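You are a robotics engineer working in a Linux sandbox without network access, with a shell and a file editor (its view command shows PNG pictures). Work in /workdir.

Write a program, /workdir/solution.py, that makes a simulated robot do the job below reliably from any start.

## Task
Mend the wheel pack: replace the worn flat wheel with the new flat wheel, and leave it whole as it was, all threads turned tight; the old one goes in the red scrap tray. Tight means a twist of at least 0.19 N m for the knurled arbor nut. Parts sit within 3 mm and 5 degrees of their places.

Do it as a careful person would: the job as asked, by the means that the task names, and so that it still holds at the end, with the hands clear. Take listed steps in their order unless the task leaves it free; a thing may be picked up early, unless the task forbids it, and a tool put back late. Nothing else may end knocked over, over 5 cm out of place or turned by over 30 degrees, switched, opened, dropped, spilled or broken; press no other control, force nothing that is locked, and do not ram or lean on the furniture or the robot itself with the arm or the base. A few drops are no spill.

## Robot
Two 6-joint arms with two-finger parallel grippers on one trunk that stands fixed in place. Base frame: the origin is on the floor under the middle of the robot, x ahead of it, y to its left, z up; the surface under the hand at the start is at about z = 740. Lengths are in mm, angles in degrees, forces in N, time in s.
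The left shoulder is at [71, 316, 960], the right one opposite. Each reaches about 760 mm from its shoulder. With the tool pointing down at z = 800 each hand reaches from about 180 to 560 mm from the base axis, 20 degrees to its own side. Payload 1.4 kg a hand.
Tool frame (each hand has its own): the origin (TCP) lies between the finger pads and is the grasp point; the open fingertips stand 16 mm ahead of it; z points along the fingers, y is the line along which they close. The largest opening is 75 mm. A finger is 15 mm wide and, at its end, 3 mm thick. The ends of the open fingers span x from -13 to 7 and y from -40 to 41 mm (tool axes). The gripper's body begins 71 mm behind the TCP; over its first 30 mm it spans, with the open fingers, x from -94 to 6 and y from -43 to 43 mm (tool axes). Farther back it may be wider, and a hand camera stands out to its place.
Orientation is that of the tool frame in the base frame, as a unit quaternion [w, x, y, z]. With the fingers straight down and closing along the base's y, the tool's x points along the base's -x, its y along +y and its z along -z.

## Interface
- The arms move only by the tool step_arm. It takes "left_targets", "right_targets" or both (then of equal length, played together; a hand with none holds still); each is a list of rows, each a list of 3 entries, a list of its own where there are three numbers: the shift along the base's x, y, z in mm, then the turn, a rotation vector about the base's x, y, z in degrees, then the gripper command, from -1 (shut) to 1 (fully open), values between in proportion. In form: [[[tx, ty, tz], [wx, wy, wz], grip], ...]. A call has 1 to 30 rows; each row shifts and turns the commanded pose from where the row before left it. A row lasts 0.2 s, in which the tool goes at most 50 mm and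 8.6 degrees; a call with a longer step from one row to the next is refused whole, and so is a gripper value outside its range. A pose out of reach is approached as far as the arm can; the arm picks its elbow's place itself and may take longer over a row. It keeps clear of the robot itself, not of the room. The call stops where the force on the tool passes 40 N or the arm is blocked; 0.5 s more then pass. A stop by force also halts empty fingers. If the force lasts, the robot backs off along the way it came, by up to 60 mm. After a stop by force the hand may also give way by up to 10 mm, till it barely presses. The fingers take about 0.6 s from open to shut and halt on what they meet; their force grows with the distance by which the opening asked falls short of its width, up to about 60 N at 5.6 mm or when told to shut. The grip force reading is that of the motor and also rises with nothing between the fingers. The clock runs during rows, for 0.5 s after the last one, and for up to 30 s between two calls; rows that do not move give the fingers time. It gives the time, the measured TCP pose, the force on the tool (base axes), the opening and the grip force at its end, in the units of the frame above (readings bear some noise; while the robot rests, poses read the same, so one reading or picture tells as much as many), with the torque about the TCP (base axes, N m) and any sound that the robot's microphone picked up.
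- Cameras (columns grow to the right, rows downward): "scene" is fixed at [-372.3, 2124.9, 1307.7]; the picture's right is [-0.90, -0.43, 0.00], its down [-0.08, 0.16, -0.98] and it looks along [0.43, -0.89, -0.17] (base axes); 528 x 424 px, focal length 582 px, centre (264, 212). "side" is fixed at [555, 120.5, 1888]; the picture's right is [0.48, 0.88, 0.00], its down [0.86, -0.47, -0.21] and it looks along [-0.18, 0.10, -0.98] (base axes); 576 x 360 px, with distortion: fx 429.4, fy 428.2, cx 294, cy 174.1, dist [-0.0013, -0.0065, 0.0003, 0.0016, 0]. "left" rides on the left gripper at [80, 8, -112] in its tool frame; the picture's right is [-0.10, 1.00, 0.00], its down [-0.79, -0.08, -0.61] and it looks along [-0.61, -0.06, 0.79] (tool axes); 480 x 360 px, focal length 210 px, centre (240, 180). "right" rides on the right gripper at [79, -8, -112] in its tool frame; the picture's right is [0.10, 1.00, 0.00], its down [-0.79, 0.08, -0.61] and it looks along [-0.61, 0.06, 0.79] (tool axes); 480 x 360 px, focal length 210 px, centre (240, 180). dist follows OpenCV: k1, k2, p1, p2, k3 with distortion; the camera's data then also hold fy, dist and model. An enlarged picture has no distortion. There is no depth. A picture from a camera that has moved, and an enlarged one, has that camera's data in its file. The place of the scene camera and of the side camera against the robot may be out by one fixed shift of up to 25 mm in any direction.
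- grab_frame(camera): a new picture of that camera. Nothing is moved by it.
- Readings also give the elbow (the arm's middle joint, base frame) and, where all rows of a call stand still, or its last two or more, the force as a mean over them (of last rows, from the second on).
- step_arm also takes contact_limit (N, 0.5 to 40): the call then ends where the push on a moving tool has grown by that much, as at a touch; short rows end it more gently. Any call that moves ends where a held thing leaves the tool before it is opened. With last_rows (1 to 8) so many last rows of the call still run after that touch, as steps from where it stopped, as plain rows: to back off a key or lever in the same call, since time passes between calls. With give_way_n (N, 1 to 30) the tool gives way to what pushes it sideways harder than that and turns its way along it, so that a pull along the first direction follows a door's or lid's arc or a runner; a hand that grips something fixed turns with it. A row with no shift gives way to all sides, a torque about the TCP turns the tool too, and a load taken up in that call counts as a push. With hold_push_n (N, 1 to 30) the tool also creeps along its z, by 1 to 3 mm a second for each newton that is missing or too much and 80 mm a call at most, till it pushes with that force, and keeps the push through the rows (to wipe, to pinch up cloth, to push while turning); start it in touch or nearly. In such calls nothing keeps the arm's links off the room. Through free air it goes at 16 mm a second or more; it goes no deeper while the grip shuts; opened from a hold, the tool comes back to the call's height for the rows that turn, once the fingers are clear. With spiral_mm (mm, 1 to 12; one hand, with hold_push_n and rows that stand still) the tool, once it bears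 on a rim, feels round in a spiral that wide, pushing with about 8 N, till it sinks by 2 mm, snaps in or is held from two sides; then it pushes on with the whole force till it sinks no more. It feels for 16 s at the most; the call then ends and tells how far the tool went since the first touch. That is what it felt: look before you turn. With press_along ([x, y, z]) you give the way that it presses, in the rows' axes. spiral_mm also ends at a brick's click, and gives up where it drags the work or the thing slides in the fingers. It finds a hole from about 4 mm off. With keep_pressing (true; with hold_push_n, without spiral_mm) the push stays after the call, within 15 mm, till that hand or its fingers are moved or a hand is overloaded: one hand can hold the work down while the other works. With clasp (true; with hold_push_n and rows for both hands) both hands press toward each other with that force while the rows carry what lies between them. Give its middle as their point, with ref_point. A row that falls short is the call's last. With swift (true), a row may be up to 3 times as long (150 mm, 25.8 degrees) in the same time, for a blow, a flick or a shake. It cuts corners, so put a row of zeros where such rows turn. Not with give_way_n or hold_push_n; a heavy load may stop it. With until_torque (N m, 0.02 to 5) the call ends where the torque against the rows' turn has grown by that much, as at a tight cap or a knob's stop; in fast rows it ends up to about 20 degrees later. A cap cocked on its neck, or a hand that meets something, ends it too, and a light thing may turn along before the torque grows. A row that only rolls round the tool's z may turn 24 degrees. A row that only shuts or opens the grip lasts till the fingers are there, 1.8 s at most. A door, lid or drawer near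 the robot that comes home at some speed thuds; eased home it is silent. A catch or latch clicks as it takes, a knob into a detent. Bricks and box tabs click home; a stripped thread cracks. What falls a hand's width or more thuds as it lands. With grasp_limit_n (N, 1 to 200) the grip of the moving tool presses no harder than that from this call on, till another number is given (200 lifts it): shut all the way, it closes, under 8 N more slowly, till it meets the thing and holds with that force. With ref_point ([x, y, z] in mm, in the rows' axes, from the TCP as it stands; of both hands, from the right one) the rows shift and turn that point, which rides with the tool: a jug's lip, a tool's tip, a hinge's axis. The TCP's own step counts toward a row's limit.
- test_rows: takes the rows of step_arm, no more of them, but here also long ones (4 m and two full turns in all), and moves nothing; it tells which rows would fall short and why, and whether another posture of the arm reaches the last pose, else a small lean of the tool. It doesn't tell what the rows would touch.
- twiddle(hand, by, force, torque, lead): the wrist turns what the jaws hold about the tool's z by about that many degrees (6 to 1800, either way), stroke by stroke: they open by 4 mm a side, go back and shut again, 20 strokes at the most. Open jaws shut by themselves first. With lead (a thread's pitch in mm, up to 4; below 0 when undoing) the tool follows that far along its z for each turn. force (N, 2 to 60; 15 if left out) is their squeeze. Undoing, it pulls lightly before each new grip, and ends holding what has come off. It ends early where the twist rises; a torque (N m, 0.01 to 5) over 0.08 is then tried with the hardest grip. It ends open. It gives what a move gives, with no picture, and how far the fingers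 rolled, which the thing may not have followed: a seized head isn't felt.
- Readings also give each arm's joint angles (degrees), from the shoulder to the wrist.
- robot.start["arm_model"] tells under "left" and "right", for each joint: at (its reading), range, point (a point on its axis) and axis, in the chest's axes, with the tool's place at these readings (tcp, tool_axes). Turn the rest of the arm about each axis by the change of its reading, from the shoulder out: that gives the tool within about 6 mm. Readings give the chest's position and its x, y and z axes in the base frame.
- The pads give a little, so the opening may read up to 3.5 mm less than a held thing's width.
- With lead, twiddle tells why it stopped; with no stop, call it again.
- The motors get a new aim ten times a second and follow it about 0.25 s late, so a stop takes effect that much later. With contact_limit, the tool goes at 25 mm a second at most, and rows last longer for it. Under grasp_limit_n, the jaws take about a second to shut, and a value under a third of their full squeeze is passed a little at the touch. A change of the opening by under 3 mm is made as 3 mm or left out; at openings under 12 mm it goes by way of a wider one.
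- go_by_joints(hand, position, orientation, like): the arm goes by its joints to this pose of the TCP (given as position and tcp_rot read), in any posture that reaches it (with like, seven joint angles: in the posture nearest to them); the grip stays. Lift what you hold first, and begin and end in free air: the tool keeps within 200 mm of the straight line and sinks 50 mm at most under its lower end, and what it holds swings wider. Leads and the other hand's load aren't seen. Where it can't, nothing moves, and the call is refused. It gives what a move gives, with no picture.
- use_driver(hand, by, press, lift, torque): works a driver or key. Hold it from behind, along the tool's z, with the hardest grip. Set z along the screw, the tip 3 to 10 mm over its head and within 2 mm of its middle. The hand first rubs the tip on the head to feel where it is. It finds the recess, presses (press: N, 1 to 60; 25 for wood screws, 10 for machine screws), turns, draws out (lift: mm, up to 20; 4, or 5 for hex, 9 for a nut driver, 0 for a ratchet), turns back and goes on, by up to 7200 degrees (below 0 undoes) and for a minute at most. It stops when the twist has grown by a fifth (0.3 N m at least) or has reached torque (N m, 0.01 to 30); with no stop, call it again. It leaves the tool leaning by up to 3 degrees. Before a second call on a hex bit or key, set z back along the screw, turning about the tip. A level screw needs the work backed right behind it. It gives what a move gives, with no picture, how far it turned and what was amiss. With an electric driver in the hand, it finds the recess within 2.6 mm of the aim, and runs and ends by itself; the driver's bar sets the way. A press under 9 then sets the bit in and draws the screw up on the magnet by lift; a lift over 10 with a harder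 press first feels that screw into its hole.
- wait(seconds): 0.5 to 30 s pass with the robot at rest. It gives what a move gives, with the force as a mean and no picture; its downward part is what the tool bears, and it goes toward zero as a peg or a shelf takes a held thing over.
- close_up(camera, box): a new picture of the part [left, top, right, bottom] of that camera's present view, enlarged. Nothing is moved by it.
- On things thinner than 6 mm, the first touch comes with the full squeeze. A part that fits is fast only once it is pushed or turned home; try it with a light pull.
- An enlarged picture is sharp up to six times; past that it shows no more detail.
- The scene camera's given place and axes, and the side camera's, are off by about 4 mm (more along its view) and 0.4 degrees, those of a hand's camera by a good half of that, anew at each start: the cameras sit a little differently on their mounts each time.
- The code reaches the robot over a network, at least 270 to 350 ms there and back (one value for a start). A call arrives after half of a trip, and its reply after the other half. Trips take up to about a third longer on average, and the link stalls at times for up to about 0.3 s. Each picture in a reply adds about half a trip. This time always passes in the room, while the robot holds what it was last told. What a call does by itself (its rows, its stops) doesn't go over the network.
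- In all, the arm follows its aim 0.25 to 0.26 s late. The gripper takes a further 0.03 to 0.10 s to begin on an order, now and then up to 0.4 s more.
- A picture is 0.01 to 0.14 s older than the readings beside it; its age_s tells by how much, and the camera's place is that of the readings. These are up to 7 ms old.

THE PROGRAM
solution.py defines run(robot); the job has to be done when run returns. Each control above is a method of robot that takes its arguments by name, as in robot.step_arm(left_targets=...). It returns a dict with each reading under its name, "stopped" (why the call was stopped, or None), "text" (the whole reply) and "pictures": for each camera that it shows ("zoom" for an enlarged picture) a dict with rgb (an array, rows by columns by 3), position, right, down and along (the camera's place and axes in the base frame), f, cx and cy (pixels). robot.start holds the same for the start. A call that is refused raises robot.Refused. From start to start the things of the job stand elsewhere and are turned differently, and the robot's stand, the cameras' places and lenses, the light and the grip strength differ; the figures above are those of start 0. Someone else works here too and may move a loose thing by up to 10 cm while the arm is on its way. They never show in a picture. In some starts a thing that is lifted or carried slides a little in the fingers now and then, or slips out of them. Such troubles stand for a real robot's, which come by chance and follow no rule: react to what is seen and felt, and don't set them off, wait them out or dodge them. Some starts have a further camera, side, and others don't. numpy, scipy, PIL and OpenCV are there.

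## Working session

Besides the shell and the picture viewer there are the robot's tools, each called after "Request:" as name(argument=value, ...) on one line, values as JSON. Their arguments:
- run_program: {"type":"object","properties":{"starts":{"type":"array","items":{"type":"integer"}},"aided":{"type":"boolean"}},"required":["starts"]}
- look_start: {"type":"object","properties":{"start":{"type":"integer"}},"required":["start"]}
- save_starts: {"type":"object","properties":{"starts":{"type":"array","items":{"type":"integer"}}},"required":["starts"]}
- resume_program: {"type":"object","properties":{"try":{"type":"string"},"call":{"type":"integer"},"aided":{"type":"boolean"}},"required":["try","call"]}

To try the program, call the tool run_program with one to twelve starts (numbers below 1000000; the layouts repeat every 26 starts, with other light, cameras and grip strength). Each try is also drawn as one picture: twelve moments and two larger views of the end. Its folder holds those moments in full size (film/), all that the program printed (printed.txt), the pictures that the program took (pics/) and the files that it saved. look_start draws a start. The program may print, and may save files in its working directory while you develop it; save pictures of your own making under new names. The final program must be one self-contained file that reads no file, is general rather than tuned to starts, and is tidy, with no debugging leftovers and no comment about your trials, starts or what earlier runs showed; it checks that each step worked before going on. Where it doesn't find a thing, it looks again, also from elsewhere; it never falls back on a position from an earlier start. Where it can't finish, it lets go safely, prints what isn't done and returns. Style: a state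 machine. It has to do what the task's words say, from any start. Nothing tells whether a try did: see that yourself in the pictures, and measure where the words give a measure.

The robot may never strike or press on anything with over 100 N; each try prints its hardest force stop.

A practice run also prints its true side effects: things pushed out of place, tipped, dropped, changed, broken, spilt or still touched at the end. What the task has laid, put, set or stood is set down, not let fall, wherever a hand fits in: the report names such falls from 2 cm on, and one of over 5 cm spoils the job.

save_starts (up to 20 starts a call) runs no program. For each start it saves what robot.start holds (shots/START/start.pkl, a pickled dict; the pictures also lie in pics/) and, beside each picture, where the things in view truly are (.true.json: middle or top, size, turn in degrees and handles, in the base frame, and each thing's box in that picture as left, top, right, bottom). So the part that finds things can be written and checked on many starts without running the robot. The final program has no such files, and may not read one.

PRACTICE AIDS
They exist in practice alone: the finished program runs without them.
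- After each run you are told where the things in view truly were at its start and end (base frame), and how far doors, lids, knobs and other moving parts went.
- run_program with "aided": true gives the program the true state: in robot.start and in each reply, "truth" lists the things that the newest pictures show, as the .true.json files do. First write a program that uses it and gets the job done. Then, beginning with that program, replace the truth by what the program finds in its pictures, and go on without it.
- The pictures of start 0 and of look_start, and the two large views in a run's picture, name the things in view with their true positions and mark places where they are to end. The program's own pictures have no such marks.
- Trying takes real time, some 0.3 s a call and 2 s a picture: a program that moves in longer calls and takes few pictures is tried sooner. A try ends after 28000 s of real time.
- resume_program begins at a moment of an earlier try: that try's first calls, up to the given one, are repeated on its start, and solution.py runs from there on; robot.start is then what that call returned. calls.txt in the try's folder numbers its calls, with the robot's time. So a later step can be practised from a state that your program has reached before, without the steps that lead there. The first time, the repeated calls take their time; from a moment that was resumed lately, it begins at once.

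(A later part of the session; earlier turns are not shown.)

```bash
cd /workdir && sed -n 1,400p src/50_job.py
```

```text
# --------------------------------------------------------------------------
# The job. Each state is a method that does one step, checks it and gives
# the next state.
# --------------------------------------------------------------------------

LEAN = 18.0
NUT_LEAN = 15.0
STEEPEST_AT_ARBOR = 27.0
STEEPEST = 48.0
NUT_LOOSE = ARBOR_TOP - 1       # the level at which the nut rests on the thread's tip
TIGHT = 0.19
TIGHTEN_TO = TIGHT + 0.4        # the reading also holds the wrist's own friction
MOST_SETBACKS = 8              # in a row
MOST_STEPS = 250
SPINS = [pose(rotation=turn([0, 0, a])) for a in range(0, 180, 12)]
TIPS = [pose(UP * tip / 2, turn(turn([0, 0, a]) @ [tip, 0, 0])) for tip, every in ((14, 60), (28, 45)) for a in range(0, 360, every)]


def grip_on(part, T, heading, lean):
    """The tool's pose for gripping the hub of a part that lies at T."""
    R = attitude(heading, lean)
    behind = np.interp(lean, [LEAN, 45], [4.0, 0.0])
    tip = UP * part.grip_level - turn([0, 0, heading]) @ [behind, 0, 0]
    return unspun(T) @ pose(tip - R @ FINGERTIP, R)


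def holding_at(hand, T, heading):
    """The tool's pose that brings the held part upright to the place of T, with this heading."""
    R = FINGERS_DOWN @ turn_onto(hand.in_hand[:3, 2], -UP)
    R = turn([0, 0, heading - heading_of(R)]) @ R
    return pose(T[:3, 3] - R @ hand.in_hand[:3, 3], R)


class Job:
    def __init__(self, robot):
        self.robot = robot
        self.hands = [Hand(robot, "left"), Hand(robot, "right")]
        self.main = self.hands[0]       # the hand that works at the arbor
        self.table = TableMap()
        self.stand = None               # the stand's pose
        self.stack = list(WORN_PACK)    # the parts on the arbor, lowest first
        self.places = {}                # the poses of the loose things
        self.strays = {}                # where each part that got away was last
        self.calibrated = set()
        self.twist = 0.0                # the twist that the nut has been given
        self.scrapped = self.misthreaded = self.inspected = False
        self.steps = self.setbacks = 0

    def run(self, state):
        while state:
            self.steps += 1
            try:
                following = state()
            except (Setback, self.robot.Refused) as setback:
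                print(f"Setback in {state.__name__}: {setback}.")
                self.setbacks += 1
                following = self.recover if self.setbacks < 2 * MOST_SETBACKS else self.report
            else:
                if state not in (self.plan, self.recover, self.survey):
                    self.setbacks = 0
            state = following

    # ---- States ----------------------------------------------------------

    def survey(self):
        """Finds the pack, the tray and every part that should lie on the table, and maps the table."""
        for hand in self.hands:
            if hand not in self.calibrated:
                self.calibrate(hand)
        self.stand = self.search(stand_with(self.stack))
        self.main = self.nearest_hand(self.stand)
        for thing in self.missing():
            self.places[thing] = self.search(thing)
        views = [self.overview(hand, lookout) for hand in self.hands for lookout in self.lookouts(hand)[1::-1]]
        self.table.draw(views, self.things())
        return self.plan

    def plan(self):
        """Chooses the next step from where the things are."""
        hand = self.carrier()
        if self.setbacks >= MOST_SETBACKS or self.steps > MOST_STEPS:
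            return self.give_up
        if hand and self.setbacks >= 2:
            return self.set_down
        if hand and hand.part is WORN and TRAY in self.places and self.heading_for_tray(hand) is not None:
            return self.scrap
        if hand is self.main and hand.part is self.next_on_arbor() and self.holds_squarely(hand):
            return self.slip_on
        if hand:
            return self.set_down
        if self.strays:
            return self.trace
        if self.missing() or not self.table.top.any():
            return self.survey
        if self.in_the_way():
            return self.pick_up
        if WORN in self.stack or (NUT in self.stack and self.misthreaded):
            return self.unscrew if NUT in self.stack else self.pull_off
        if NUT in self.stack and self.twist < TIGHTEN_TO:
            return self.screw_on
        return self.pick_up if self.loose_parts() else self.inspect

    def unscrew(self):
        """Turns the nut off, stroke by stroke, till a light pull lifts it."""
        hand = self.main
        self.twist = 0.0
        start, end = self.go_to_nut()
        for _ in range(int(10 * 360 / (end - start))):
            level = self.grip_nut(start)
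            hand.move(*self.arc(level, end, PITCH))
            level = min(NUT_LOOSE, level + PITCH * (end - start) / 360)
            if level > NUT_LOOSE - 1.0 and hand.pulls_free():
                self.misthreaded = False
                self.lift_off(NUT_LEAN)
                return self.plan
            self.swing_round(level, start)
        raise Setback("the nut doesn't come off")

    def pull_off(self):
        """Lifts the topmost part off the arbor."""
        hand, heading = self.main, self.go_over_arbor(LEAN)
        hand.move(self.grip_on_arbor(self.top_level() + 3, heading, LEAN), step=12)
        self.close_on(hand, self.stack[-1], lambda: self.grip_on_arbor(self.top_level(), heading, LEAN))
        self.lift_off(LEAN)
        return self.plan

    def set_down(self):
        """Lays the held part on the table: where the other hand reaches it too, if that has to carry it on."""
        hand = self.carrier()
        part, taker = hand.part, self.user_of(hand.part)
        for _ in range(4):
            choice = (taker is not hand and self.free_place(hand, taker)) or self.free_place(hand)
            if not choice:
                raise Setback(f"no room for the {part.name}")
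            place, heading = choice
            self.travel(hand, holding_at(hand, standing(place, 40), heading))
            hand.study_load()
            if self.is_bare(hand, place):
                break
        else:
            raise Setback(f"no bare place for the {part.name}")
        self.places[part] = self.lay(hand, standing(place), heading)
        self.relocate(hand, part, 12)
        return self.plan

    def scrap(self):
        """Lays the worn wheel in the middle of the tray."""
        hand = self.carrier()
        heading = self.heading_for_tray(hand)
        expected = self.places[TRAY]
        self.travel(hand, holding_at(hand, shifted(expected, UP * 55), heading))
        hand.study_load()
        for span, height in ((30, 42), (10, 32)):
            if apart(self.relocate(hand, TRAY, span), expected) > 25:
                return self.plan
            hand.move(holding_at(hand, shifted(self.places[TRAY], UP * height), heading))
        self.places[WORN] = self.lay(hand, shifted(self.places[TRAY], UP * TRAY_FLOOR), heading)
        self.check_scrapped(hand)
        return self.plan

    def pick_up(self):
        """Takes the part that is due from the table, with the hand that needs it if that one reaches it."""
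        part = self.in_the_way() or self.next_from_table()
        choice = self.choose_grip(part)
        if not choice:
            del self.places[part]
            raise Setback(f"the {part.name} is out of reach")
        hand, heading, lean = choice
        hand.jaws = READY_OPENING
        expected = self.places[part]
        self.travel(hand, self.within_reach(hand, shifted(grip_on(part, expected, heading, lean), UP * 65)))
        for span, height in ((30, 22), (10, 1)):
            if apart(self.relocate(hand, part, span), expected) > 25:
                return self.plan
            hand.move(shifted(grip_on(part, self.places[part], heading, lean), UP * height), step=10)
        self.close_on(hand, part, lambda: grip_on(part, self.relocate(hand, part, 6), heading, lean))
        place = self.places.pop(part)
        hand.part, hand.in_hand = part, inverse(grip_on(part, place, heading, lean)) @ place
        self.table.vacate(place[:3, 3], part.radius + 10)
        hand.move(shifted(hand.pose, UP * 36), step=8)
        hand.study_load()
        return self.plan

    def slip_on(self):
        """Lines the held part up with the arbor and lowers it to its seat; the nut goes onto the thread's tip."""
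        hand, part = self.main, self.main.part
        heading = self.stroke()[1] - 25 if part is NUT else hand.bearing(self.stand)
        seat = NUT_LOOSE if part is NUT else top_of(self.stack)
        self.travel(hand, holding_at(hand, self.on_arbor(ARBOR_TOP + 18), heading))
        hand.study_load()
        self.sight_stand(self.stack, 20)
        self.line_up(ARBOR_TOP + 4, heading, 0.7 if part is NUT else 1.1)
        self.push_down(seat, heading)
        if part is NUT:
            return self.start_thread
        hand.let_go()
        self.stack.append(part)
        hand.move(shifted(hand.pose, UP * 15), step=10)
        self.top_level()
        return self.plan

    def start_thread(self):
        """Gives the nut its first stroke under a light push, and lets go only if the thread has taken."""
        hand = self.main
        headings = np.arange(heading_of(hand.pose), self.stroke()[0], -6)
        hand.move(*[holding_at(hand, self.on_arbor(NUT_LOOSE - 4), heading) for heading in headings])
        threaded = hand.pose
        if hand.pulls_free():
            raise Setback("the nut's thread didn't take")
        hand.move(threaded)
        hand.let_go()
        self.stack.append(NUT)
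        return self.plan

    def screw_on(self):
        """Runs the nut down its thread till it is near its seat or gets stiff."""
        end, start = self.go_to_nut(clockwise=True)
        lead, seat = PITCH * (start - end) / 360, top_of(self.stack[:-1])
        for _ in range(int(10 * 360 / (start - end))):
            level = self.grip_nut(start)
            if level < seat + lead + 0.5 or self.main.move(*self.arc(level, end, PITCH), until_torque=0.35):
                return self.tighten
            self.swing_round(level - lead, start)
        self.misthreaded = True
        raise Setback("the nut doesn't run down its thread")

    def tighten(self):
        """Turns the gripped nut home in short steps, feeling the twist after each."""
        hand, (end, start), seat = self.main, self.stroke(), top_of(self.stack[:-1])
        level = self.top_level()
        for _ in range(6):
            while heading_of(hand.pose) > end + 10 and hand.torque < TIGHTEN_TO:
                step = 10 if hand.torque < TIGHT else 2
                hand.move(*self.arc(level, heading_of(hand.corrected(hand.aim)) - step), swing=4)
            twist = hand.torque
            hand.let_go()
            if twist >= TIGHTEN_TO:
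                break
            self.swing_round(level, start)
            level = self.grip_nut(start)
        else:
            raise Setback("the nut doesn't get tight")
        if self.top_level() > seat + 1.0:
            self.misthreaded = True
            raise Setback("the nut has jammed above its seat")
        self.twist = twist
        return self.plan

    def inspect(self):
        """Looks the mended pack and the tray over, and leaves the hands clear."""
        hand = self.main
        self.go_over_arbor(LEAN)
        if self.top_level() > top_of(self.stack[:-1]) + 1.5:
            self.twist = 0.0
            raise Setback("the nut is off its seat")
        for hand in self.hands:
            self.withdraw(hand)
        self.check_scrapped(self.nearest_hand(self.places[TRAY]))
        self.inspected = True
        return self.report

    def recover(self):
        """After a setback: notes a part that got away, opens empty jaws and lifts the hands clear."""
        for hand in self.hands:
            if hand.part and not hand.grips_hub:
                self.strays[hand.part], hand.part = hand.held, None
            if hand.jaws == 0 and not hand.part:
                hand.let_go()
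            lowest = hand.held if hand.part else hand.pose @ pose(FINGERTIP)
            at_arbor = self.stand is not None and apart(lowest, self.stand) < 30
            rise = TABLE + (ARBOR_TOP + 18 if at_arbor else 45) - lowest[2, 3]
            if rise > 0:
                hand.move(self.within_reach(hand, shifted(hand.pose, UP * rise)), step=6)
        return self.survey if self.setbacks % 3 == 0 and not self.carrier() and not self.strays else self.plan

    def trace(self):
        """Looks for a thing that got away. A part that has dropped onto the arbor is taken off again."""
        thing, last = next(iter(self.strays.items()))
        seated = thing.is_round and apart(last, self.stand) < 80 and self.is_seated(thing)
        seen = None if seated else self.look_closely(thing, last)
        del self.strays[thing]
        if seated:
            return self.unscrew if thing is NUT else self.pull_off
        if seen is not None:
            self.places[thing] = seen
        return self.plan

    def give_up(self):
        """Lays down what is still held and takes the hands away."""
        hand = self.carrier()
        if hand:
            place, heading = self.free_place(hand) or (hand.held[:2, 3], heading_of(hand.pose))
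            rest = standing(place, self.table.at(self.table.heights(self.things(), 20), place))
            self.travel(hand, holding_at(hand, shifted(rest, UP * 40), heading))
            self.lay(hand, rest, heading)
        for hand in self.hands:
            self.withdraw(hand)
        return self.report

    def report(self):
        undone = [f"the {part.name} isn't on the arbor" for part in MENDED_PACK if part not in self.stack]
        undone += ["the nut hasn't been tightened"] * (self.twist < TIGHTEN_TO)
        undone += ["the worn wheel isn't in the scrap tray"] * (not self.scrapped)
        undone += ["the last check is missing"] * (not self.inspected)
        if undone:
            print("Not done: " + "; ".join(undone) + ".")
        else:
            print(f"Done: the pack is mended, its nut read {self.twist:.2f} N m, and the worn wheel is in the tray.")

    # ---- What is where ---------------------------------------------------

    def other(self, hand):
        return self.hands[1 - self.hands.index(hand)]

    def carrier(self):
        return next((hand for hand in self.hands if hand.part), None)

    def nearest_hand(self, T):
        return min(self.hands, key=lambda hand: norm(hand.arm.base[:2] - T[:2, 3]))

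    def user_of(self, part):
        """The hand that has to bring this part to its last place."""
        return self.nearest_hand(self.places[TRAY]) if part is WORN and TRAY in self.places else self.main

    def holds_squarely(self, hand):
        """Whether the part sits in the fingers at a lean that suits the work at the arbor."""
        return angle_between(hand.in_hand[:3, 2], attitude(0, LEAN + 2)[2]) < 12

    def loose_parts(self):
        """The parts that are neither on the arbor, in a hand nor scrapped."""
        taken = self.stack + [hand.part for hand in self.hands] + [WORN] * self.scrapped
        return [part for part in MENDED_PACK + [WORN] if part not in taken]

    def missing(self):
        return [thing for thing in [TRAY] + self.loose_parts() if thing not in self.places]

    def next_on_arbor(self):
        return None if WORN in self.stack or NUT in self.stack else MENDED_PACK[len(self.stack)]

    def next_from_table(self):
        """The worn wheel is scrapped at once if the tray's hand reaches it, else after the pack is mended."""
        if not self.scrapped and self.user_of(WORN) in (self.choose_grip(WORN) or ()):
            return WORN
        return self.next_on_arbor() or WORN

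    def lies_free(self, thing, T):
        """Whether the thing lies flat at T, on nothing but the table."""
        return tilt(T) < 7 and all(apart(T, where) > thing.radius + min(other.radius, 60) - 5
                                   for other, where in self.things() if other.name != thing.name)

    def in_the_way(self):
        """A part that has come to lie on or against something else, and can be gripped there."""
        for part in self.loose_parts():
            if not self.lies_free(part, self.places[part]) and self.choose_grip(part):
                if not any(apart(self.places[part], T) < part.radius + other.radius and T[2, 3] > self.places[part][2, 3] + 2
                           for other, T in self.places.items() if other is not TRAY):
                    return part
        return None

    def things(self):
        fixed = [] if self.stand is None else [(stand_with(self.stack), self.stand)]
        return fixed + list(self.places.items())

    def blockers(self, hand, thing):
        """What may stand between the hand's camera and this thing."""
        return hand.load + [(other, T) for other, T in self.things() if other.name != thing.name and other is not TRAY]

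    # ---- Looking ---------------------------------------------------------

    def lookouts(self, hand):
        """Poses from which the hand's camera overlooks the table. The hand rests in the first."""
        return [pose([x, hand.outward * y, z], attitude(hand.outward * heading, lean)) for x, y, z, heading, lean in
                ((300, 320, 1020, -12, 24), (250, 370, 1000, 8, 8), (330, 220, 1010, -35, 22), (420, 260, 1000, -10, 26),
                 (380, 480, 1000, 10, 22))]

    def calibrate(self, hand):
        """Learns how the hand's camera sits, and how it renders the table's colour."""
        for lookout in self.lookouts(hand):
            self.travel(hand, lookout)
            if hand.find_own_fingers():
                hand.wood = hand.look().tone_of_wood()
                self.calibrated.add(hand)
                return
        raise Setback(f"the {hand.side} camera doesn't show its fingers")

    def overview(self, hand, lookout):
        """The view from a lookout, put right by the pack or the tray, whichever is on the hand's side."""
        self.travel(hand, lookout)
        landmark, known = self.things()[0] if hand is self.main else (TRAY, self.places[TRAY])
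        seen = self.recognise(hand, landmark, [known], 50)
        if seen is not None:
            hand.take_bearing(seen, known)
        return hand.look()

    def search(self, thing):
        """Looks for a thing all over the table, from one lookout after another, and makes sure of it from near by."""
        for lookouts in zip(*map(self.lookouts, self.hands)):
            for hand, lookout in zip(self.hands, lookouts):
                self.travel(hand, lookout)
                seen = self.spot(hand, thing)
```

```bash
cd /workdir && sed -n 400,740p src/50_job.py; cat src/90_run.py
```

```text
                seen = self.spot(hand, thing)
                if seen is not None:
                    seen = self.look_closely(thing, seen)
                if seen is not None:
                    return seen
        raise Setback(f"the {thing.name} is nowhere to be seen")

    def look_closely(self, thing, last):
        """Looks for a thing round the place where it was last, from three sides. Gives its pose, or None."""
        hand = self.nearest_hand(last)
        hand.jaws = FULL_OPENING
        for heading in hand.bearing(last) + np.array([0, 50, -50]):
            over = standing(last[:3, 3], 195)[:3, 3] - turn([0, 0, heading]) @ [100, 0, 0]
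            self.travel(hand, self.within_reach(hand, pose(over, attitude(heading, LEAN))))
            seen = self.spot(hand, thing, last, 40)
            if seen is not None:
                return seen
        return None

    def spot(self, hand, thing, last=None, span=0):
        """The pose of a thing, from where the hand is, or None. One that lies free also corrects the hand's readings."""
        for guesses, width in self.guesses(hand, thing, last, span):
            seen = self.recognise(hand, thing, guesses, width)
            if seen is not None:
                return hand.level_by(seen) if not thing.is_round or self.lies_free(thing, seen) else seen
        return None

    def guesses(self, hand, thing, last, span):
        """How a thing may lie: as it lay last; else where its colour shows, flat, raised or tipped."""
        if last is not None:
            yield [last], span
        view = hand.look()
        places = [standing(place) for place in self.table.likely_places(view, thing, self.blockers(hand, thing))]
        for place in places[:6 if thing.is_round else 3]:
            yield [place @ spin for spin in SPINS[:1 if thing.is_round else None]], 35
        if last is not None and thing.is_round:
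            for place in [place for place in places if apart(place, last) < 250][:3]:
                ray = view.camera[:3, 3] - place[:3, 3]
                yield [place @ tip for tip in TIPS] + [shifted(place, ray * rise / ray[2]) for rise in (25, 50, 75, 100)], 40

    def recognise(self, hand, thing, guesses, span):
        """The pose of the thing near one of the guesses, or None."""
        view, others = hand.look_at(thing, guesses[0], span), self.blockers(hand, thing)
        if thing.by_outline:
            view.keep_outlines(thing.colour)
        seen, support = best_of(view.find(thing, T, span, others, sway=8.0 if span > 30 else 4.0) for T in guesses)
        if span > 10:
            seen, support = view.find(thing, seen, 8, others)
        likely = tilt(seen) < 50 and -50 < seen[2, 3] - TABLE < 140
        return seen if likely and support > thing.good_fit and view.has_colour(thing, seen, others) else None

    def relocate(self, hand, thing, span):
        """Looks anew at a loose thing, which someone may have moved, and gives its pose."""
        last = self.places.pop(thing)
        seen = self.spot(hand, thing, last, span)
        if seen is None or apart(seen, last) > 25:
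            self.table.vacate(last[:3, 3], thing.radius + 10)
        if seen is None:
            self.strays[thing] = last
            raise Setback(f"the {thing.name} isn't where it was")
        self.places[thing] = seen
        return seen

    def is_bare(self, hand, place):
        """Whether the table shows bare round the held part as it hovers over this place."""
        view = hand.look()
        edges, shown = self.table.lay_out(view, view.sharp_edges(), 0, hand.load)
        edges &= ndimage.binary_erosion(shown, iterations=2) & (self.table.distance(place) < max(hand.part.radius, FINGER_ROOM) + 4)
        if edges.sum() < 4:
            return True
        self.table.bare &= ~ndimage.binary_dilation(edges, iterations=3)
        return False

    def check_scrapped(self, hand):
        self.scrapped = False
        tray = self.relocate(hand, TRAY, 40)
        wheel = self.recognise(hand, WORN, [shifted(tray, UP * TRAY_FLOOR)], 20)
        self.places.pop(WORN, None)
        if wheel is None or apart(wheel, tray) > 30:
            raise Setback("the worn wheel doesn't show in the tray")
        self.scrapped = True

    def sight_stand(self, parts, span, others=()):
        """Corrects the main hand's readings by the stand with these parts on it. Gives the view."""
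        hand, shape = self.main, stand_with(parts)
        for width, sway in ((span, 2.0), (40, 5.0)):
            view = hand.look_at(stand_with(self.stack), self.stand, width)
            seen, support = view.find(shape, self.stand, width, hand.load + list(others), sway=sway)
            if support > shape.good_fit:
                hand.trim(seen, self.stand)
                view.camera = hand.pose @ hand.mount
                return view
        raise Setback("the pack doesn't look as it should")

    def top_level(self):
        """The height over the table of the topmost part, which has to show on its seat or its thread."""
        part, seat = self.stack[-1], top_of(self.stack[:-1])
        if part is NUT:
            view = self.sight_stand(self.stack[:-1], 8, [(NUT, self.on_arbor(z)) for z in (seat, ARBOR_TOP)])
        else:
            view = self.sight_stand(self.stack, 8)
        levels = np.arange(seat - 1.6, (NUT_LOOSE if part is NUT else seat) + 1.7, 0.2)
        level, support = best_of((z, view.support(part, inverse(view.camera) @ self.on_arbor(z), (), 0.9)) for z in levels)
        if support < part.good_fit or not view.has_colour(part, self.on_arbor(level)):
            self.strays[self.stack.pop()] = self.on_arbor(seat)
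            raise Setback(f"the {part.name} doesn't show in its place on the arbor")
        return level

    def is_seated(self, part):
        """Whether a part that got away has dropped into its place on the arbor. If so, it counts to the stack."""
        below = list(self.stack)
        try:
            self.stack = below + [part]
            self.go_over_arbor(LEAN)
            self.top_level()
        except Setback:
            self.stack = below
        return part in self.stack

    # ---- Choosing places and grips ---------------------------------------

    def headroom(self, goal, heights):
        """How far the fingers and the camera stay above the things on the table at this pose."""
        fingers, camera = apply(goal, FINGER_POINTS), apply(goal, CAMERA_POINTS)
        under = self.table.at(heights, fingers)
        gaps = np.r_[(fingers[:, 2] - under)[under > 0], camera[:, 2] - self.table.at(heights, camera)]
        return gaps.min() - TABLE

    def suits(self, hand, goal, heights, spare):
        return (self.headroom(goal, heights) > spare and hand.margin(goal) > spare
                and hand.margin(shifted(goal, UP * 45)) > spare / 2)

    def stance(self, hand, part, T, steepest, heights, spare):
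        """The heading and the least lean with which the hand can grip the part at T, or None."""
        if norm(T[:2, 3] - hand.arm.base[:2]) < 530 + 4 * steepest:
            for lean in np.arange(NUT_LEAN if part is NUT else LEAN, steepest + 1, 3):
                for heading in hand.bearing(T) + np.array([0, 15, -15, 30, -30, 50, -50, 75, -75]):
                    if self.suits(hand, grip_on(part, T, heading, lean), heights, spare):
                        return heading, lean
        return None

    def choose_grip(self, part):
        """The hand, heading and lean for a loose part: its user's if possible, and with room to spare. Else None."""
        user = self.user_of(part)
        other = self.other(user)
        for hand, steepest, berth in ((user, STEEPEST_AT_ARBOR, 24), (user, STEEPEST_AT_ARBOR, 12), (user, STEEPEST, 12),
                                      (other, STEEPEST, 24), (other, STEEPEST, 12), (user, STEEPEST, 0), (other, STEEPEST, 0)):
            heights = self.table.heights(self.things(), berth, without=part)
            stance = self.stance(hand, part, self.places[part], steepest, heights, berth / 2)
            if stance:
                return (hand, *stance)
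        return None

    def heading_for(self, hand, T, heights, spare=10):
        """A heading with which the hand can lay its part at T, or None."""
        headings = hand.bearing(T) + np.array([0, 15, -15, 30, -30, 50, -50])
        return next((h for h in headings if self.suits(hand, holding_at(hand, T, h), heights, spare)), None)

    def heading_for_tray(self, hand):
        return self.heading_for(hand, self.places[TRAY], self.table.heights(self.things(), 12, without=TRAY), 4)

    def free_place(self, hand, taker=None):
        """A bare place for the held part, and the heading to lay it with. The taker has to reach it too."""
        part, things = hand.part, self.things()
        spare = self.table.room(things) - max(part.radius, FINGER_ROOM)
        heights = self.table.heights(things, 20)
        wish = np.array([400.0, 0.0]) if taker else hand.arm.base[:2] + [380, hand.outward * 130]
        cost = self.table.distance(wish) - 4 * np.minimum(spare, 30) + 500 * (spare < 14)
        usable = (spare > 6) & np.all([self.table.distance(h.arm.base) < 620 for h in (hand, taker or hand)], 0)
        usable[np.any(np.indices(usable.shape) % 4, 0)] = False
        for place in self.table.xy[usable][np.argsort(cost[usable])][:150]:
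            heading = self.heading_for(hand, standing(place), heights)
            if heading is not None and (not taker or self.stance(taker, part, standing(place), STEEPEST_AT_ARBOR, heights, 12)):
                return place, heading
        return None

    # ---- Moving ----------------------------------------------------------

    def withdraw(self, hand):
        self.travel(hand, self.lookouts(hand)[0], alone=False)

    def travel(self, hand, goal, alone=True):
        """Goes to the goal above whatever stands between, keeping a held part low. The other hand makes way first."""
        if alone:
            self.withdraw(self.other(hand))
        start = hand.pose
        way, rotation = way_between(start, goal)
        if norm(way) < 45 and norm(rotation) < 8 and goal[2, 3] > TABLE + 220:
            return
        heights, underside = np.minimum(self.table.heights(self.things(), 28), 150), hand.underside()
        count = int(max(norm(way) / 24, norm(rotation) / 8)) + 2
        path = [stepped(start, share * way, share * rotation) for share in np.linspace(0, 1, count)]
        levels = []
        for T in path:
            points = apply(T, underside)
            clear = T[2, 3] + 18 + (TABLE + self.table.at(heights, points) - points[:, 2]).max()
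            levels.append(max(clear, min(start[2, 3], goal[2, 3]) if hand.part else T[2, 3]))
        levels = ndimage.maximum_filter1d(levels, 3)
        levels = np.minimum(np.maximum.accumulate(levels), np.maximum.accumulate(levels[::-1])[::-1])
        path = [self.within_reach(hand, shifted(T, UP * (level - T[2, 3]))) for T, level in zip(path, levels)]
        hand.move(*path, goal, step=28 if hand.part else 40)

    def within_reach(self, hand, T):
        """T, with the fingers leaning out, or else drawn toward the shoulder, as far as it takes to reach it."""
        outward = unit((T[:3, 3] - hand.arm.base) * [1, 1, 0])
        options = (stepped(T, -outward * max(0, 6 * (k - 4)), np.cross(outward, UP) * 2 * min(k, 4)) for k in range(25))
        return next((option for option in options if hand.margin(option) > 1), T)

    def close_on(self, hand, part, sight_grip):
        """Looks and corrects till the open jaws stand round the hub, then shuts them."""
        for attempt in range(6):
            grip = sight_grip()
            off = grip[:3, 3] - hand.pose[:3, 3]
            if norm(off / [1.6, 1.6, 1.0]) < 1 + 0.3 * attempt:
                if hand.shut():
                    return
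                break
            if norm(off) > 10:
                break
            hand.move(grip, fine=True)
        raise Setback(f"no hold on the {part.name}")

    def lay(self, hand, T, heading):
        """Lowers the held part at T till it bears, lets go and lifts the hand. Gives the part's pose."""
        hand.move(holding_at(hand, shifted(T, UP * 16), heading), step=10)
        free = hand.lag[2]
        for depth in range(0, 32, 4):
            hand.move(holding_at(hand, shifted(T, -UP * depth), heading), step=4)
            if hand.lag[2] > min(free, 2) + 3.5:
                break
        else:
            raise Setback(f"the {hand.part.name} meets nothing to rest on")
        laid = hand.held
        hand.let_go()
        hand.move(shifted(hand.pose, UP * 30), step=12)
        return laid

    # ---- Work at the arbor -----------------------------------------------

    def on_arbor(self, level):
        return standing(self.stand[:3, 3], level)

    def grip_on_arbor(self, level, heading, lean):
        return grip_on(self.stack[-1], self.on_arbor(level), heading, lean)

    def go_over_arbor(self, lean):
        """Brings the open jaws over the arbor, and gives their heading."""
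        hand, heading = self.main, self.main.bearing(self.stand)
        hand.jaws = READY_OPENING
        level = ARBOR_TOP + (26 if NUT in self.stack else 10)
        self.travel(hand, self.within_reach(hand, self.grip_on_arbor(level, heading, lean)))
        return heading

    def lift_off(self, lean):
        """Draws the gripped part up and clear of the arbor."""
        hand = self.main
        hand.part = self.stack.pop()
        hand.in_hand = inverse(grip_on(hand.part, pose(), 0, lean))
        hand.move(shifted(hand.pose, UP * (TABLE + ARBOR_TOP + 8 - hand.held[2, 3])), step=6)
        hand.move(holding_at(hand, self.on_arbor(ARBOR_TOP + 16), hand.bearing(self.stand)))
        hand.study_load()
        self.sight_stand(self.stack, 8)

    def sight_load(self):
        """The pose of the held part, measured against the stand."""
        self.main.study_load()
        self.sight_stand(self.stack, 6)
        return self.main.held

    def line_up(self, level, heading, tolerance):
        """Brings the held part onto the arbor's axis at this level."""
        hand = self.main
        for attempt in range(7):
            hand.move(holding_at(hand, self.on_arbor(level), heading), step=5, fine=True)
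            held = self.sight_load()
            if apart(held, self.stand) < tolerance + 0.2 * attempt and tilt(held) < 1.5 + 0.2 * attempt:
                return
        raise Setback(f"the {hand.part.name} doesn't line up with the arbor")

    def push_down(self, seat, heading):
        """Lowers the held part along the arbor to its seat."""
        hand = self.main
        level = hand.held[2, 3] - TABLE
        for _ in range(7):
            entering = level > SHOULDER - 3
            hand.move(holding_at(hand, self.on_arbor(max(seat - 3, level - (12 if entering else 20))), heading), step=3, fine=level > SHOULDER + 2)
            before, level = level, self.sight_load()[2, 3] - TABLE
            blocked = level > before - 2
            if level < seat + (4.0 if blocked else 1.5):
                return
            if blocked:
                break
        raise Setback(f"the {hand.part.name} doesn't go down the arbor")

    def stroke(self):
        """The least and the greatest heading at which the main hand reaches the nut."""
        hand, bearing = self.main, self.main.bearing(self.stand)
        ends = []
        for way in (-1, 1):
            reach = 30
            while reach < 95 and all(hand.margin(grip_on(NUT, self.on_arbor(level), bearing + way * (reach + 5), NUT_LEAN)) > 4
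                                     for level in (SHOULDER, ARBOR_TOP + 8)):
                reach += 5
            ends.append(bearing + way * reach)
        return ends

    def go_to_nut(self, clockwise=False):
        """Sets the open jaws round the nut, ready for a stroke. Gives the stroke's ends."""
        hand = self.main
        if apart(hand.pose, self.stand) > 12 or hand.pose[2, 3] > TABLE + ARBOR_TOP + 25:
            heading = self.go_over_arbor(NUT_LEAN)
            hand.move(self.grip_on_arbor(self.top_level() + 2, heading, NUT_LEAN), step=10)
        level, ends = self.top_level(), self.stroke()
        self.swing_round(level + 1, ends[clockwise])
        return ends

    def arc(self, level, end, pitch=0.0, swing=8.0):
        """Grips on the nut from the hand's heading to another, rising with the thread's pitch."""
        start = heading_of(self.main.corrected(self.main.aim))
        headings = np.linspace(start, end, int(abs(end - start) / swing) + 2)[1:]
        return [self.grip_on_arbor(level + pitch * (h - start) / 360, h, NUT_LEAN) for h in headings]

    def grip_nut(self, heading):
        """Grips the nut, and gives its level."""
        level = self.top_level()
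        self.main.move(self.grip_on_arbor(level, heading, NUT_LEAN))
        if not self.main.shut():
            raise Setback("no hold on the nut")
        return level

    def swing_round(self, level, heading):
        """Opens the jaws and takes them round the nut to this heading."""
        hand = self.main
        if hand.lag[2] < -3:
            hand.move(hand.pose)
        hand.jaws = READY_OPENING + 6
        hand.move(*self.arc(level, heading, swing=14), swing=20, first=1, swift=True)


def run(robot):
    job = Job(robot)
    job.run(job.survey)
```

```bash
cd /workdir && cat devtail.py exp_full.py dev.py ed.py st.sh lg.sh sf.py mp.py mkresume.py mv.py; ls runs
```

```text
# ---- development recorder
import pickle as _pk, time as _time
np.set_printoptions(precision=2,suppress=True,linewidth=200)
_LF=open('log.txt','w')
def _p(*a):
    print(*a,file=_LF);_LF.flush()
class _Rec:
    def __init__(s,r): s.r=r; s.start=r.start; s.Refused=r.Refused; s.n=0; s.truth=r.start.get('truth'); s.t=0
    def __getattr__(s,k):
        def f(**a):
            t0=_time.time(); o=getattr(s.r,k)(**a); s.n+=1; _TM[k]=_TM.get(k,np.zeros(2))+[1,_time.time()-t0]
            if o.get('truth'): s.truth=o['truth']
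            if 'time' in o:
                s.t=o['time']
                h='right' if 'right_targets' in a or a.get('hand')=='right' else 'left'
                rows=a.get(h+'_targets',[])
                tot=(np.sum([r[0] for r in rows],0).round(1),np.sum([r[1] for r in rows],0).round(1)) if rows else ('','')
                ex=[l for l in o['text'].split('\n') if not l.startswith(('time','left_','right_','chest','left joints','right joints'))]
                _p(f'#{s.n} t{s.t:.0f} {k[:4]} {h[0]} n{len(rows)}',*tot,{x:y for x,y in a.items() if 'targets' not in x} or '','->',o[h+'_position'],'F',o[h+'_contact_force'],'T',o[h+'_torque'],'w',o[h+'_grip_width'],o[h+'_finger_force'],o['stopped'] or '',ex or '')
            return o
        return f
_REC=[None];_TM={}
_find0=View.find
_LOG=open('finds.pkl','wb')
def _find(self,shape,guess,span=0.0,others=(),**k):
    T,s=_find0(self,shape,guess,span,others,**k)
    if _QUIET[0] and span>8: return T,s
    n=_REC[0].n
    _p(f'  @{n} find {getattr(shape,"name","fingers")} span {span} s={s:.2f} at',T[:3,3],'d',T[:3,3]-guess[:3,3],'rot',turn_vector(T[:3,:3]@guess[:3,:3].T))
    _pk.dump(dict(n=n,png=cv2.imencode('.png',self.rgb,[cv2.IMWRITE_PNG_COMPRESSION,1])[1],f=self.f,centre=self.centre,camera=self.camera,tool=self.tool,opening=self.opening,wood=self.wood,shape=shape.__dict__,guess=guess,T=T,s=s,k=dict(k,span=span,others=[(o.__dict__,w) for o,w in others]),truth=_REC[0].truth),_LOG);_LOG.flush()
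    return T,s
View.find=_find
_QUIET=[False]
_rec0=Job.recognise
def _recognise(self,hand,thing,guesses,span):
    _QUIET[0]=len(guesses)>1
    try: return _rec0(self,hand,thing,guesses,span)
    finally: _QUIET[0]=False
Job.recognise=_recognise
def _logged(name):
    f=getattr(Job,name)
    def g(self,*a,**k):
        _p(f'== {name} (call {_REC[0].n}, cpu {_time.process_time():.0f})',[p.name for p in self.stack],[h.part.name for h in self.hands if h.part])
        _pk.dump((_REC[0].n,name,_state(self)),_ST);_ST.flush()
        try: return f(self,*a,**k)
        except Exception as e:
            _p('!! ',name,repr(e));raise
    g.__name__=name
    setattr(Job,name,g)
_ST=open('states.pkl','wb')
_ALL={t.name:t for t in MENDED_PACK+[WORN,TRAY]}
def _enc(v):
    if isinstance(v,Thing): return ('thing',v.name)
    if isinstance(v,Hand): return ('hand',v.side)
    if isinstance(v,TableMap): return ('table',v.__dict__)
    if isinstance(v,View): return ('view',v.__dict__)
    if isinstance(v,Arm): return ('arm',v.__dict__)
    if isinstance(v,list): return ('list',[_enc(x) for x in v])
    if isinstance(v,set): return ('set',[_enc(x) for x in v])
    if isinstance(v,dict): return ('dict',[(_enc(k),_enc(x)) for k,x in v.items()])
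    return ('raw',v)
def _state(J):
    import zlib
    return zlib.compress(_pk.dumps(dict(job={k:_enc(v) for k,v in J.__dict__.items() if k!='robot'},hands=[{k:_enc(v) for k,v in h.__dict__.items() if k not in('robot','lens')} for h in J.hands],lens=[(h.lens.width,h.lens.height,h.lens.f,h.lens.centre) for h in J.hands])),1)
def _restore(robot,blob):
    import zlib
    d=_pk.loads(zlib.decompress(blob));H={s:Hand.__new__(Hand) for s in('left','right')}
    def dec(e):
        t,v=e
        if t=='thing': return _ALL[v]
        if t=='hand': return H[v]
        if t in('table','view','arm'):
            c=dict(table=TableMap,view=View,arm=Arm)[t];o=c.__new__(c);o.__dict__.update(v);return o
        if t=='list': return [dec(x) for x in v]
        if t=='set': return {dec(x) for x in v}
        if t=='dict': return {dec(k):dec(x) for k,x in v}
        return v
    for h,hd,l in zip(H.values(),d['hands'],d['lens']):
        h.__dict__.update({k:dec(v) for k,v in hd.items()});h.robot=robot
        h.lens=View.__new__(View);h.lens.width,h.lens.height,h.lens.f,h.lens.centre=l
    J=Job.__new__(Job);J.__dict__.update({k:dec(v) for k,v in d['job'].items()});J.robot=robot
    return J
for _n in 'survey unscrew pull_off set_down scrap pick_up slip_on start_thread screw_on tighten inspect recover trace give_up report'.split():
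    if hasattr(Job,_n): _logged(_n)
def _cu(robot,cam,X,r):
    p=robot.start['pictures'][cam] if cam in robot.start.get('pictures',{}) else robot.grab_frame(camera=cam)['pictures'][cam]
    robot.start.setdefault('pictures',{})[cam]=p
    d=np.array(X,float)-p['position'];z=d@p['along']
    uv=np.array([p['cx']+p['f']*(d@p['right'])/z,p['cy']+p['f']*(d@p['down'])/z]); h=r*p['f']/z
    H,W=p['rgb'].shape[:2]
    return robot.close_up(camera=cam,box=[max(0,int(uv[0]-h*1.25)),max(0,int(uv[1]-h)),min(W,int(uv[0]+h*1.25)),min(H,int(uv[1]+h))])
def _tr(*names):
    for t in _REC[0].truth or []:
        if any(n in t['name'] for n in names) and 'centre' in t: _p('    TRUE',t['name'],t['centre'],t['yaw'],t['tilt'],t['foot_top_z'],{k:v for k,v in t.items() if k not in('name','centre','yaw','tilt','foot_top_z','size')} or '')
_tl0=Job.top_level
def _tl(self):
    v=_tl0(self);_p('    level',round(float(v),1));_tr(self.stack[-1].name);return v
Job.top_level=_tl
_send0=Hand.send
def _send(self,rows,**k):
    try: return _send0(self,rows,**k)
    finally: _p('      lag',self.lag,turn_vector(self.read[:3,:3]@self.aim[:3,:3].T))
Hand.send=_send
_sl0=Hand.study_load
def _sl(self):
    _sl0(self);_tr(self.part.name)
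Hand.study_load=_sl
_hc0=View.has_colour
def _hc(self,thing,T,others=()):
    ok=_hc0(self,thing,T,others)
    if thing.is_round:
        inner, outer, level = thing.band
        hit, shown = self.sample(self.colour(thing.colour), around(T, 0.35 * inner + 0.65 * outer, level, level), others)
        _p('    colour',thing.colour,hit.sum()//2,shown.sum()//2)
    return ok
View.has_colour=_hc
_look0=Hand.look
_VW=open('views.pkl','wb')
def _look(self,points=None,border=0.0):
    v=_look0(self,points,border)
    if points is None:
        _pk.dump(dict(n=_REC[0].n,png=cv2.imencode('.png',v.rgb,[cv2.IMWRITE_PNG_COMPRESSION,1])[1],f=v.f,centre=v.centre,camera=v.camera,tool=v.tool,opening=v.opening,wood=v.wood,truth=_REC[0].truth),_VW);_VW.flush()
    return v
Hand.look=_look
def run(robot):
    robot=_REC[0]=_Rec(robot);J=Job(robot)
    try: J.run(J.survey)
    finally: _p(_TM,'cpu',_time.process_time())
import glob,json,pickle,sys,time
from PIL import Image
for _f in sorted(glob.glob('/workdir/src/[1-8]*.py')): exec(compile(open(_f).read(),_f,'exec'))
from dev0 import load
from mont import mont
np.set_printoptions(precision=2,suppress=True,linewidth=200)
def draw(v,items,S=2):
    im=cv2.resize(v.rgb,None,fx=S,fy=S,interpolation=cv2.INTER_CUBIC)
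    cols=[(0,255,0),(255,0,255),(0,255,255),(255,255,0)]
    for k,(sh,T) in enumerate(items):
        C=inverse(v.camera)@T
        p,t,_=v.outline(sh,C,[o for j,o in enumerate(items) if j!=k])
        for u in v.pixels(apply(C,p)): cv2.circle(im,tuple(np.rint(((u+.5)*S-.5)*16).astype(int)),int(10*S**.5),cols[k%4],-1,cv2.LINE_AA,4)
    return im
def toolof(o,h):
    w,x,y,z=o[h+'_tcp_rot'];return pose(o[h+'_position'],Rotation.from_quat([x,y,z,w]).as_matrix())
def camof(p): return pose(p['position'],Rotation.from_matrix(np.array([p['right'],p['down'],p['along']]).T).as_matrix())
def _sh(d):
    s=Shape();s.__dict__.update(d);s.cones=[tuple(c)+(0,)*(5-len(c)) for c in s.cones];return s
def finds(run):
    out=[];f=open(f'/workdir/runs/{run}/finds.pkl','rb')
    while True:
        try: r=pickle.load(f)
        except Exception: break
        r['shape']=_sh(r['shape'])
        if 'others' in r['k']: r['k']['others']=[(_sh(o),w) for o,w in r['k']['others']]
        r['name']=getattr(r['shape'],'name','stand');out.append(r)
    return out
def viewof(r):
    C=r['camera']
    return View(dict(rgb=cv2.imdecode(r['png'],1),f=r['f'],cx=r['centre'][0]+.5,cy=r['centre'][1]+.5,right=C[:3,0],down=C[:3,1],along=C[:3,2],position=C[:3,3]),FH(r['tool'],C,r['opening'],r.get('wood',(35,.5,.75))))
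def truth(s):
    out={}
    for f in glob.glob(f'/workdir/shots/{s%26}/**/*.true.json',recursive=True):
        for t in json.load(open(f))['things']:
            if 'centre' in t: out[t['name']]=t
    return out
def states(run):
    f=open(f'/workdir/runs/{run}/states.pkl','rb');S=[]
    while True:
        try:S.append(pickle.load(f))
        except EOFError:break
    return S
def jobat(run,call,robot=None):
    s=open('/workdir/devtail.py').read()
    g=dict(globals(),_pk=pickle);exec(s[s.index('_ALL='):s.index('for _n in')],g)
    return g['_restore'](robot,[x for x in states(run) if x[0]<=call][-1][2])
def ik(A,goal):
    angles=np.array([0.0, 40, 0, 90, 50, 90, 0])
    for _ in range(60):
        T,Jm=A.forward(angles);error=np.r_[goal[:3,3]-T[:3,3],200*cv2.Rodrigues(goal[:3,:3]@T[:3,:3].T)[0].ravel()]
        step=np.degrees(np.linalg.solve(Jm.T@Jm+25*np.eye(6),Jm.T@error));angles[A.moving]+=step*min(1,25/(1e-9+np.abs(step).max()))
    return angles
class FH:
    def __init__(s,tool,cam,opening,wood=(35,.5,.75)): s.pose=tool;s.mount=inverse(tool)@cam;s.opening=opening;s.wood=wood
def fullview(run,r,file):
    """full frame taken at the pose of find record r"""
    j=json.load(open(f'/workdir/runs/{run}/pics/{file}.json'));C=r['camera']
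    return View(dict(rgb=np.array(Image.open(f'/workdir/runs/{run}/pics/{file}.png').convert('RGB')),f=j['f'],cx=j['cx'],cy=j['cy']),FH(r['tool'],C,r['opening'],r['wood']))
def views(run):
    f=open(f'/workdir/runs/{run}/views.pkl','rb');S={}
    while True:
        try:r=pickle.load(f);S[r['n']]=r
        except EOFError:break
    return S
def rep(f,old,new):
    p='/workdir/src/'+f;s=open(p).read();assert s.count(old)==1,(s.count(old),old);open(p,'w').write(s.replace(old,new))
def between(f,a,b,new):
    p='/workdir/src/'+f;s=open(p).read();assert s.count(a)==1,(s.count(a),a);i=s.index(a);j=s.index(b,i+1) if b else len(s);open(p,'w').write(s[:i]+new+s[j:])
J='50_job.py';H='40_hand.py';M='35_table.py';V='30_vision.py';S='20_shapes.py';G='10_geometry.py'
#!/bin/bash
# st.sh run : the states of a run on one line
grep -E "^(==|!!)" runs/$1/log.txt | sed -E "s/== (\w+) \(call ([0-9]+).*\] \[(.*)\]/\1@\2:\3/; s/ wheel//g; s/knurled arbor //g; s/thick //g; s/ flat//g; s/'//g; s/Setback//" | uniq | tr '\n' ' '; echo
#!/bin/bash
# lg.sh run from to : compact log between call numbers
python3 - "$@" <<'PY'
import sys,re
run,a,b=sys.argv[1],int(sys.argv[2]),int(sys.argv[3]);n=0;out=''
for l in open(f'/workdir/runs/{run}/log.txt'):
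    m=re.match(r'\s*[#@](\d+)',l)
    if m:n=int(m[1])
    if a<=n<=b:
        l=re.sub(r'\s+',' ',l).replace('[ ','[').replace(' ]',']').replace(',','').replace(' step ',' ').replace('knurled arbor ','').replace(' wheel','').replace("'",'').replace('grasp_limit_n','g').replace('[0. 0. 0.]','0').strip()
        out+=(' ' if l.startswith(('lag','level','TRUE','colour')) else '\n')+l
print(out)
PY
# sf.py cols scale run:n[:name] ... : draws the last fit of these calls
from dev import *
ims=[];C={}
for a in sys.argv[3:]:
    run,ns,*nm=a.split(':')
    if run not in C: C[run]=finds(run)
    for n in ns.split(','):
        r=[r for r in C[run] if r['n']==int(n) and (not nm or nm[0] in r['name'])][-1];v=viewof(r)
        im=draw(v,[(r['shape'],r['T'])]+[o for o in r['k']['others'] if not o[0].by_outline],float(sys.argv[2]))
        cv2.putText(im,f"{run[4:]}:{n} {r['s']:.2f}",(25,14),0,.5,(255,255,0),1);ims.append(im)
mont(ims,'v/a.png',int(sys.argv[1]))
# mp.py RUN:call ... : draws table maps
from dev import *
def mapim(J):
    t=J.table
    im=np.zeros(t.SIZE+(3,),np.uint8); im[t.unknown>0]=(90,60,60); im[t.bare]=(220,190,130)
    room=t.room(J.things()); im[room>65]=(120,230,120)
    im=cv2.resize(im,None,fx=2,fy=2,interpolation=cv2.INTER_NEAREST)
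    for th,T in J.things():
        c=((T[:2,3]-t.CORNER)/2)[::-1]
        cv2.circle(im,tuple(int(x) for x in c),int(th.radius/2),(255,0,0),1)
    for x in range(200,900,100): cv2.line(im,(0,(x-120)//2),(760,(x-120)//2),(128,128,128),1)
    for y in range(-700,701,100): cv2.line(im,((y+760)//2,0),((y+760)//2,400),(255,255,255) if y==0 else (128,128,128),1)
    return np.ascontiguousarray(im[::-1,::-1])
if __name__=='__main__':
    ims=[mapim(jobat(a.split(':')[0],int(a.split(':')[1]))) for a in sys.argv[1:]]
    while len(ims)%2: ims.append(ims[0]*0)
    Image.fromarray(np.vstack([np.hstack(ims[i:i+2]) for i in range(0,len(ims),2)])).save('v/a.png')
# mkresume.py run call exp.py : builds a development solution that starts from the recorded state
import sys,pickle,base64,os
run,call,exp=sys.argv[1],int(sys.argv[2]),sys.argv[3]
f=open(f'/workdir/runs/{run}/states.pkl','rb');S=[]
while True:
    try:S.append(pickle.load(f))
    except EOFError:break
n,name,blob=[s for s in S if s[0]==call][-1]
open('/workdir/_exp.py','w').write(f'''import base64
def _begin(robot):
    robot=_REC[0]=_Rec(robot);robot.n={n}
    J=_restore(robot,base64.b64decode({base64.b64encode(blob)!r}))
    return robot,J,getattr(J,{name!r})
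'''+open(exp).read())
print(n,name);os.system('/workdir/build.sh _exp.py')
from dev import *
for run in sys.argv[1:]:
    F=finds(run);last={};S=[(n,name) for n,name,_ in states(run)]
    for r in F:
        for t in r['truth'] or []:
            if 'centre' not in t: continue
            c=np.array(t['centre']);k=t['name']
            if k in last and norm(c-last[k][0])>4 and c[2]<772 and last[k][0][2]<772 and abs(c[2]-last[k][0][2])<2:
                print(run,k,last[k][0],'@',last[k][1],'->',c,'@',r['n'],'tool',r['tool'][:3,3].round(),[s for s in S if s[0]<r['n']][-1])
            last[k]=(c,r['n'])
003_start4
004_start4
005_start4
006_start4
007_start4
008_start1
008_start18
008_start22
008_start8
009_start1
009_start22
009_start8
010_start1
010_start18
010_start3
010_start8
011_start8
012_start8
013_start1
013_start15
013_start3
013_start7
014_start1
014_start10
014_start14
014_start15
014_start20
014_start24
014_start6
014_start9
015_start10
015_start14
015_start3
015_start9
016_start10
016_start11
016_start12
016_start13
016_start14
016_start16
016_start17
016_start2
016_start5
016_start9
```

```bash
cd /workdir && for r in 17 14 9 13; do ./st.sh 016_start$r; done; rm -f v/a.png; python3 mp.py 016_start17:100 016_start14:100 016_start9:100 016_start13:100 016_start5:100 016_start11:100
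```

```text
survey@0: unscrew@33: set_down@111:nut !!  set_down (the nut slipped out of the left hand) recover@112:nut trace@114: pull_off@120: !!  pull_off ("the pack doesnt look as it should") recover@123: pull_off@123: !!  pull_off ("the pack doesnt look as it should") recover@126: pull_off@127: !!  pull_off ("the pack doesnt look as it should") recover@130: survey@131: pull_off@148: set_down@159:dish pull_off@170: set_down@181:spacer pull_off@192: set_down@203:bevel pull_off@213: set_down@224:worn pick_up@235: !!  pick_up ("the worn isnt where it was") recover@248: trace@248: pick_up@251: pick_up@254: scrap@265:worn pick_up@279: pick_up@282: slip_on@293:new pick_up@321: slip_on@332:bevel pick_up@360: slip_on@371:spacer pick_up@390: slip_on@401:dish pick_up@423: !!  pick_up (the nut is out of reach) recover@423: survey@424: pick_up@446: slip_on@461:nut start_thread@476:nut screw_on@481: tighten@541: inspect@569: report@574: 
survey@0: unscrew@32: set_down@108:nut pull_off@119: set_down@130:dish pull_off@140: set_down@151:spacer pull_off@162: set_down@173:bevel pull_off@184: set_down@197:worn pick_up@207: scrap@219:worn pick_up@233: slip_on@245:new pick_up@273: slip_on@284:bevel pick_up@309: slip_on@320:spacer pick_up@339: slip_on@350:dish pick_up@372: slip_on@385:nut start_thread@397:nut screw_on@402: tighten@462: inspect@489: report@494: 
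survey@0: unscrew@32: set_down@135:nut pull_off@146: set_down@157:dish pull_off@168: set_down@179:spacer pull_off@190: set_down@201:bevel pull_off@212: set_down@225:worn pick_up@235: scrap@247:worn pick_up@261: slip_on@273:new pick_up@298: slip_on@309:bevel pick_up@334: slip_on@345:spacer pick_up@367: slip_on@378:dish pick_up@397: slip_on@410:nut start_thread@422:nut screw_on@427: !!  screw_on ("the left hand didnt get there: out of reach") recover@476: screw_on@477: tighten@520: inspect@556: report@561: 
survey@0: unscrew@33: set_down@104:nut pull_off@115: set_down@126:dish pull_off@136: set_down@147:spacer pull_off@158: set_down@169:bevel pull_off@180: set_down@191:worn pick_up@202: scrap@214:worn pick_up@227: !!  pick_up (the new slipped out of the left hand) recover@238:new trace@241: pick_up@244: pick_up@249: !!  pick_up ("the new isnt where it was") recover@254: trace@254: pick_up@259: pick_up@265: !!  pick_up (the new slipped out of the left hand) recover@275:new trace@277: pick_up@280: pick_up@285: slip_on@296:new pick_up@321: slip_on@332:bevel pick_up@357: slip_on@368:spacer pick_up@390: slip_on@401:dish pick_up@423: slip_on@434:nut start_thread@446:nut screw_on@451: tighten@506: inspect@549: report@554: 
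```

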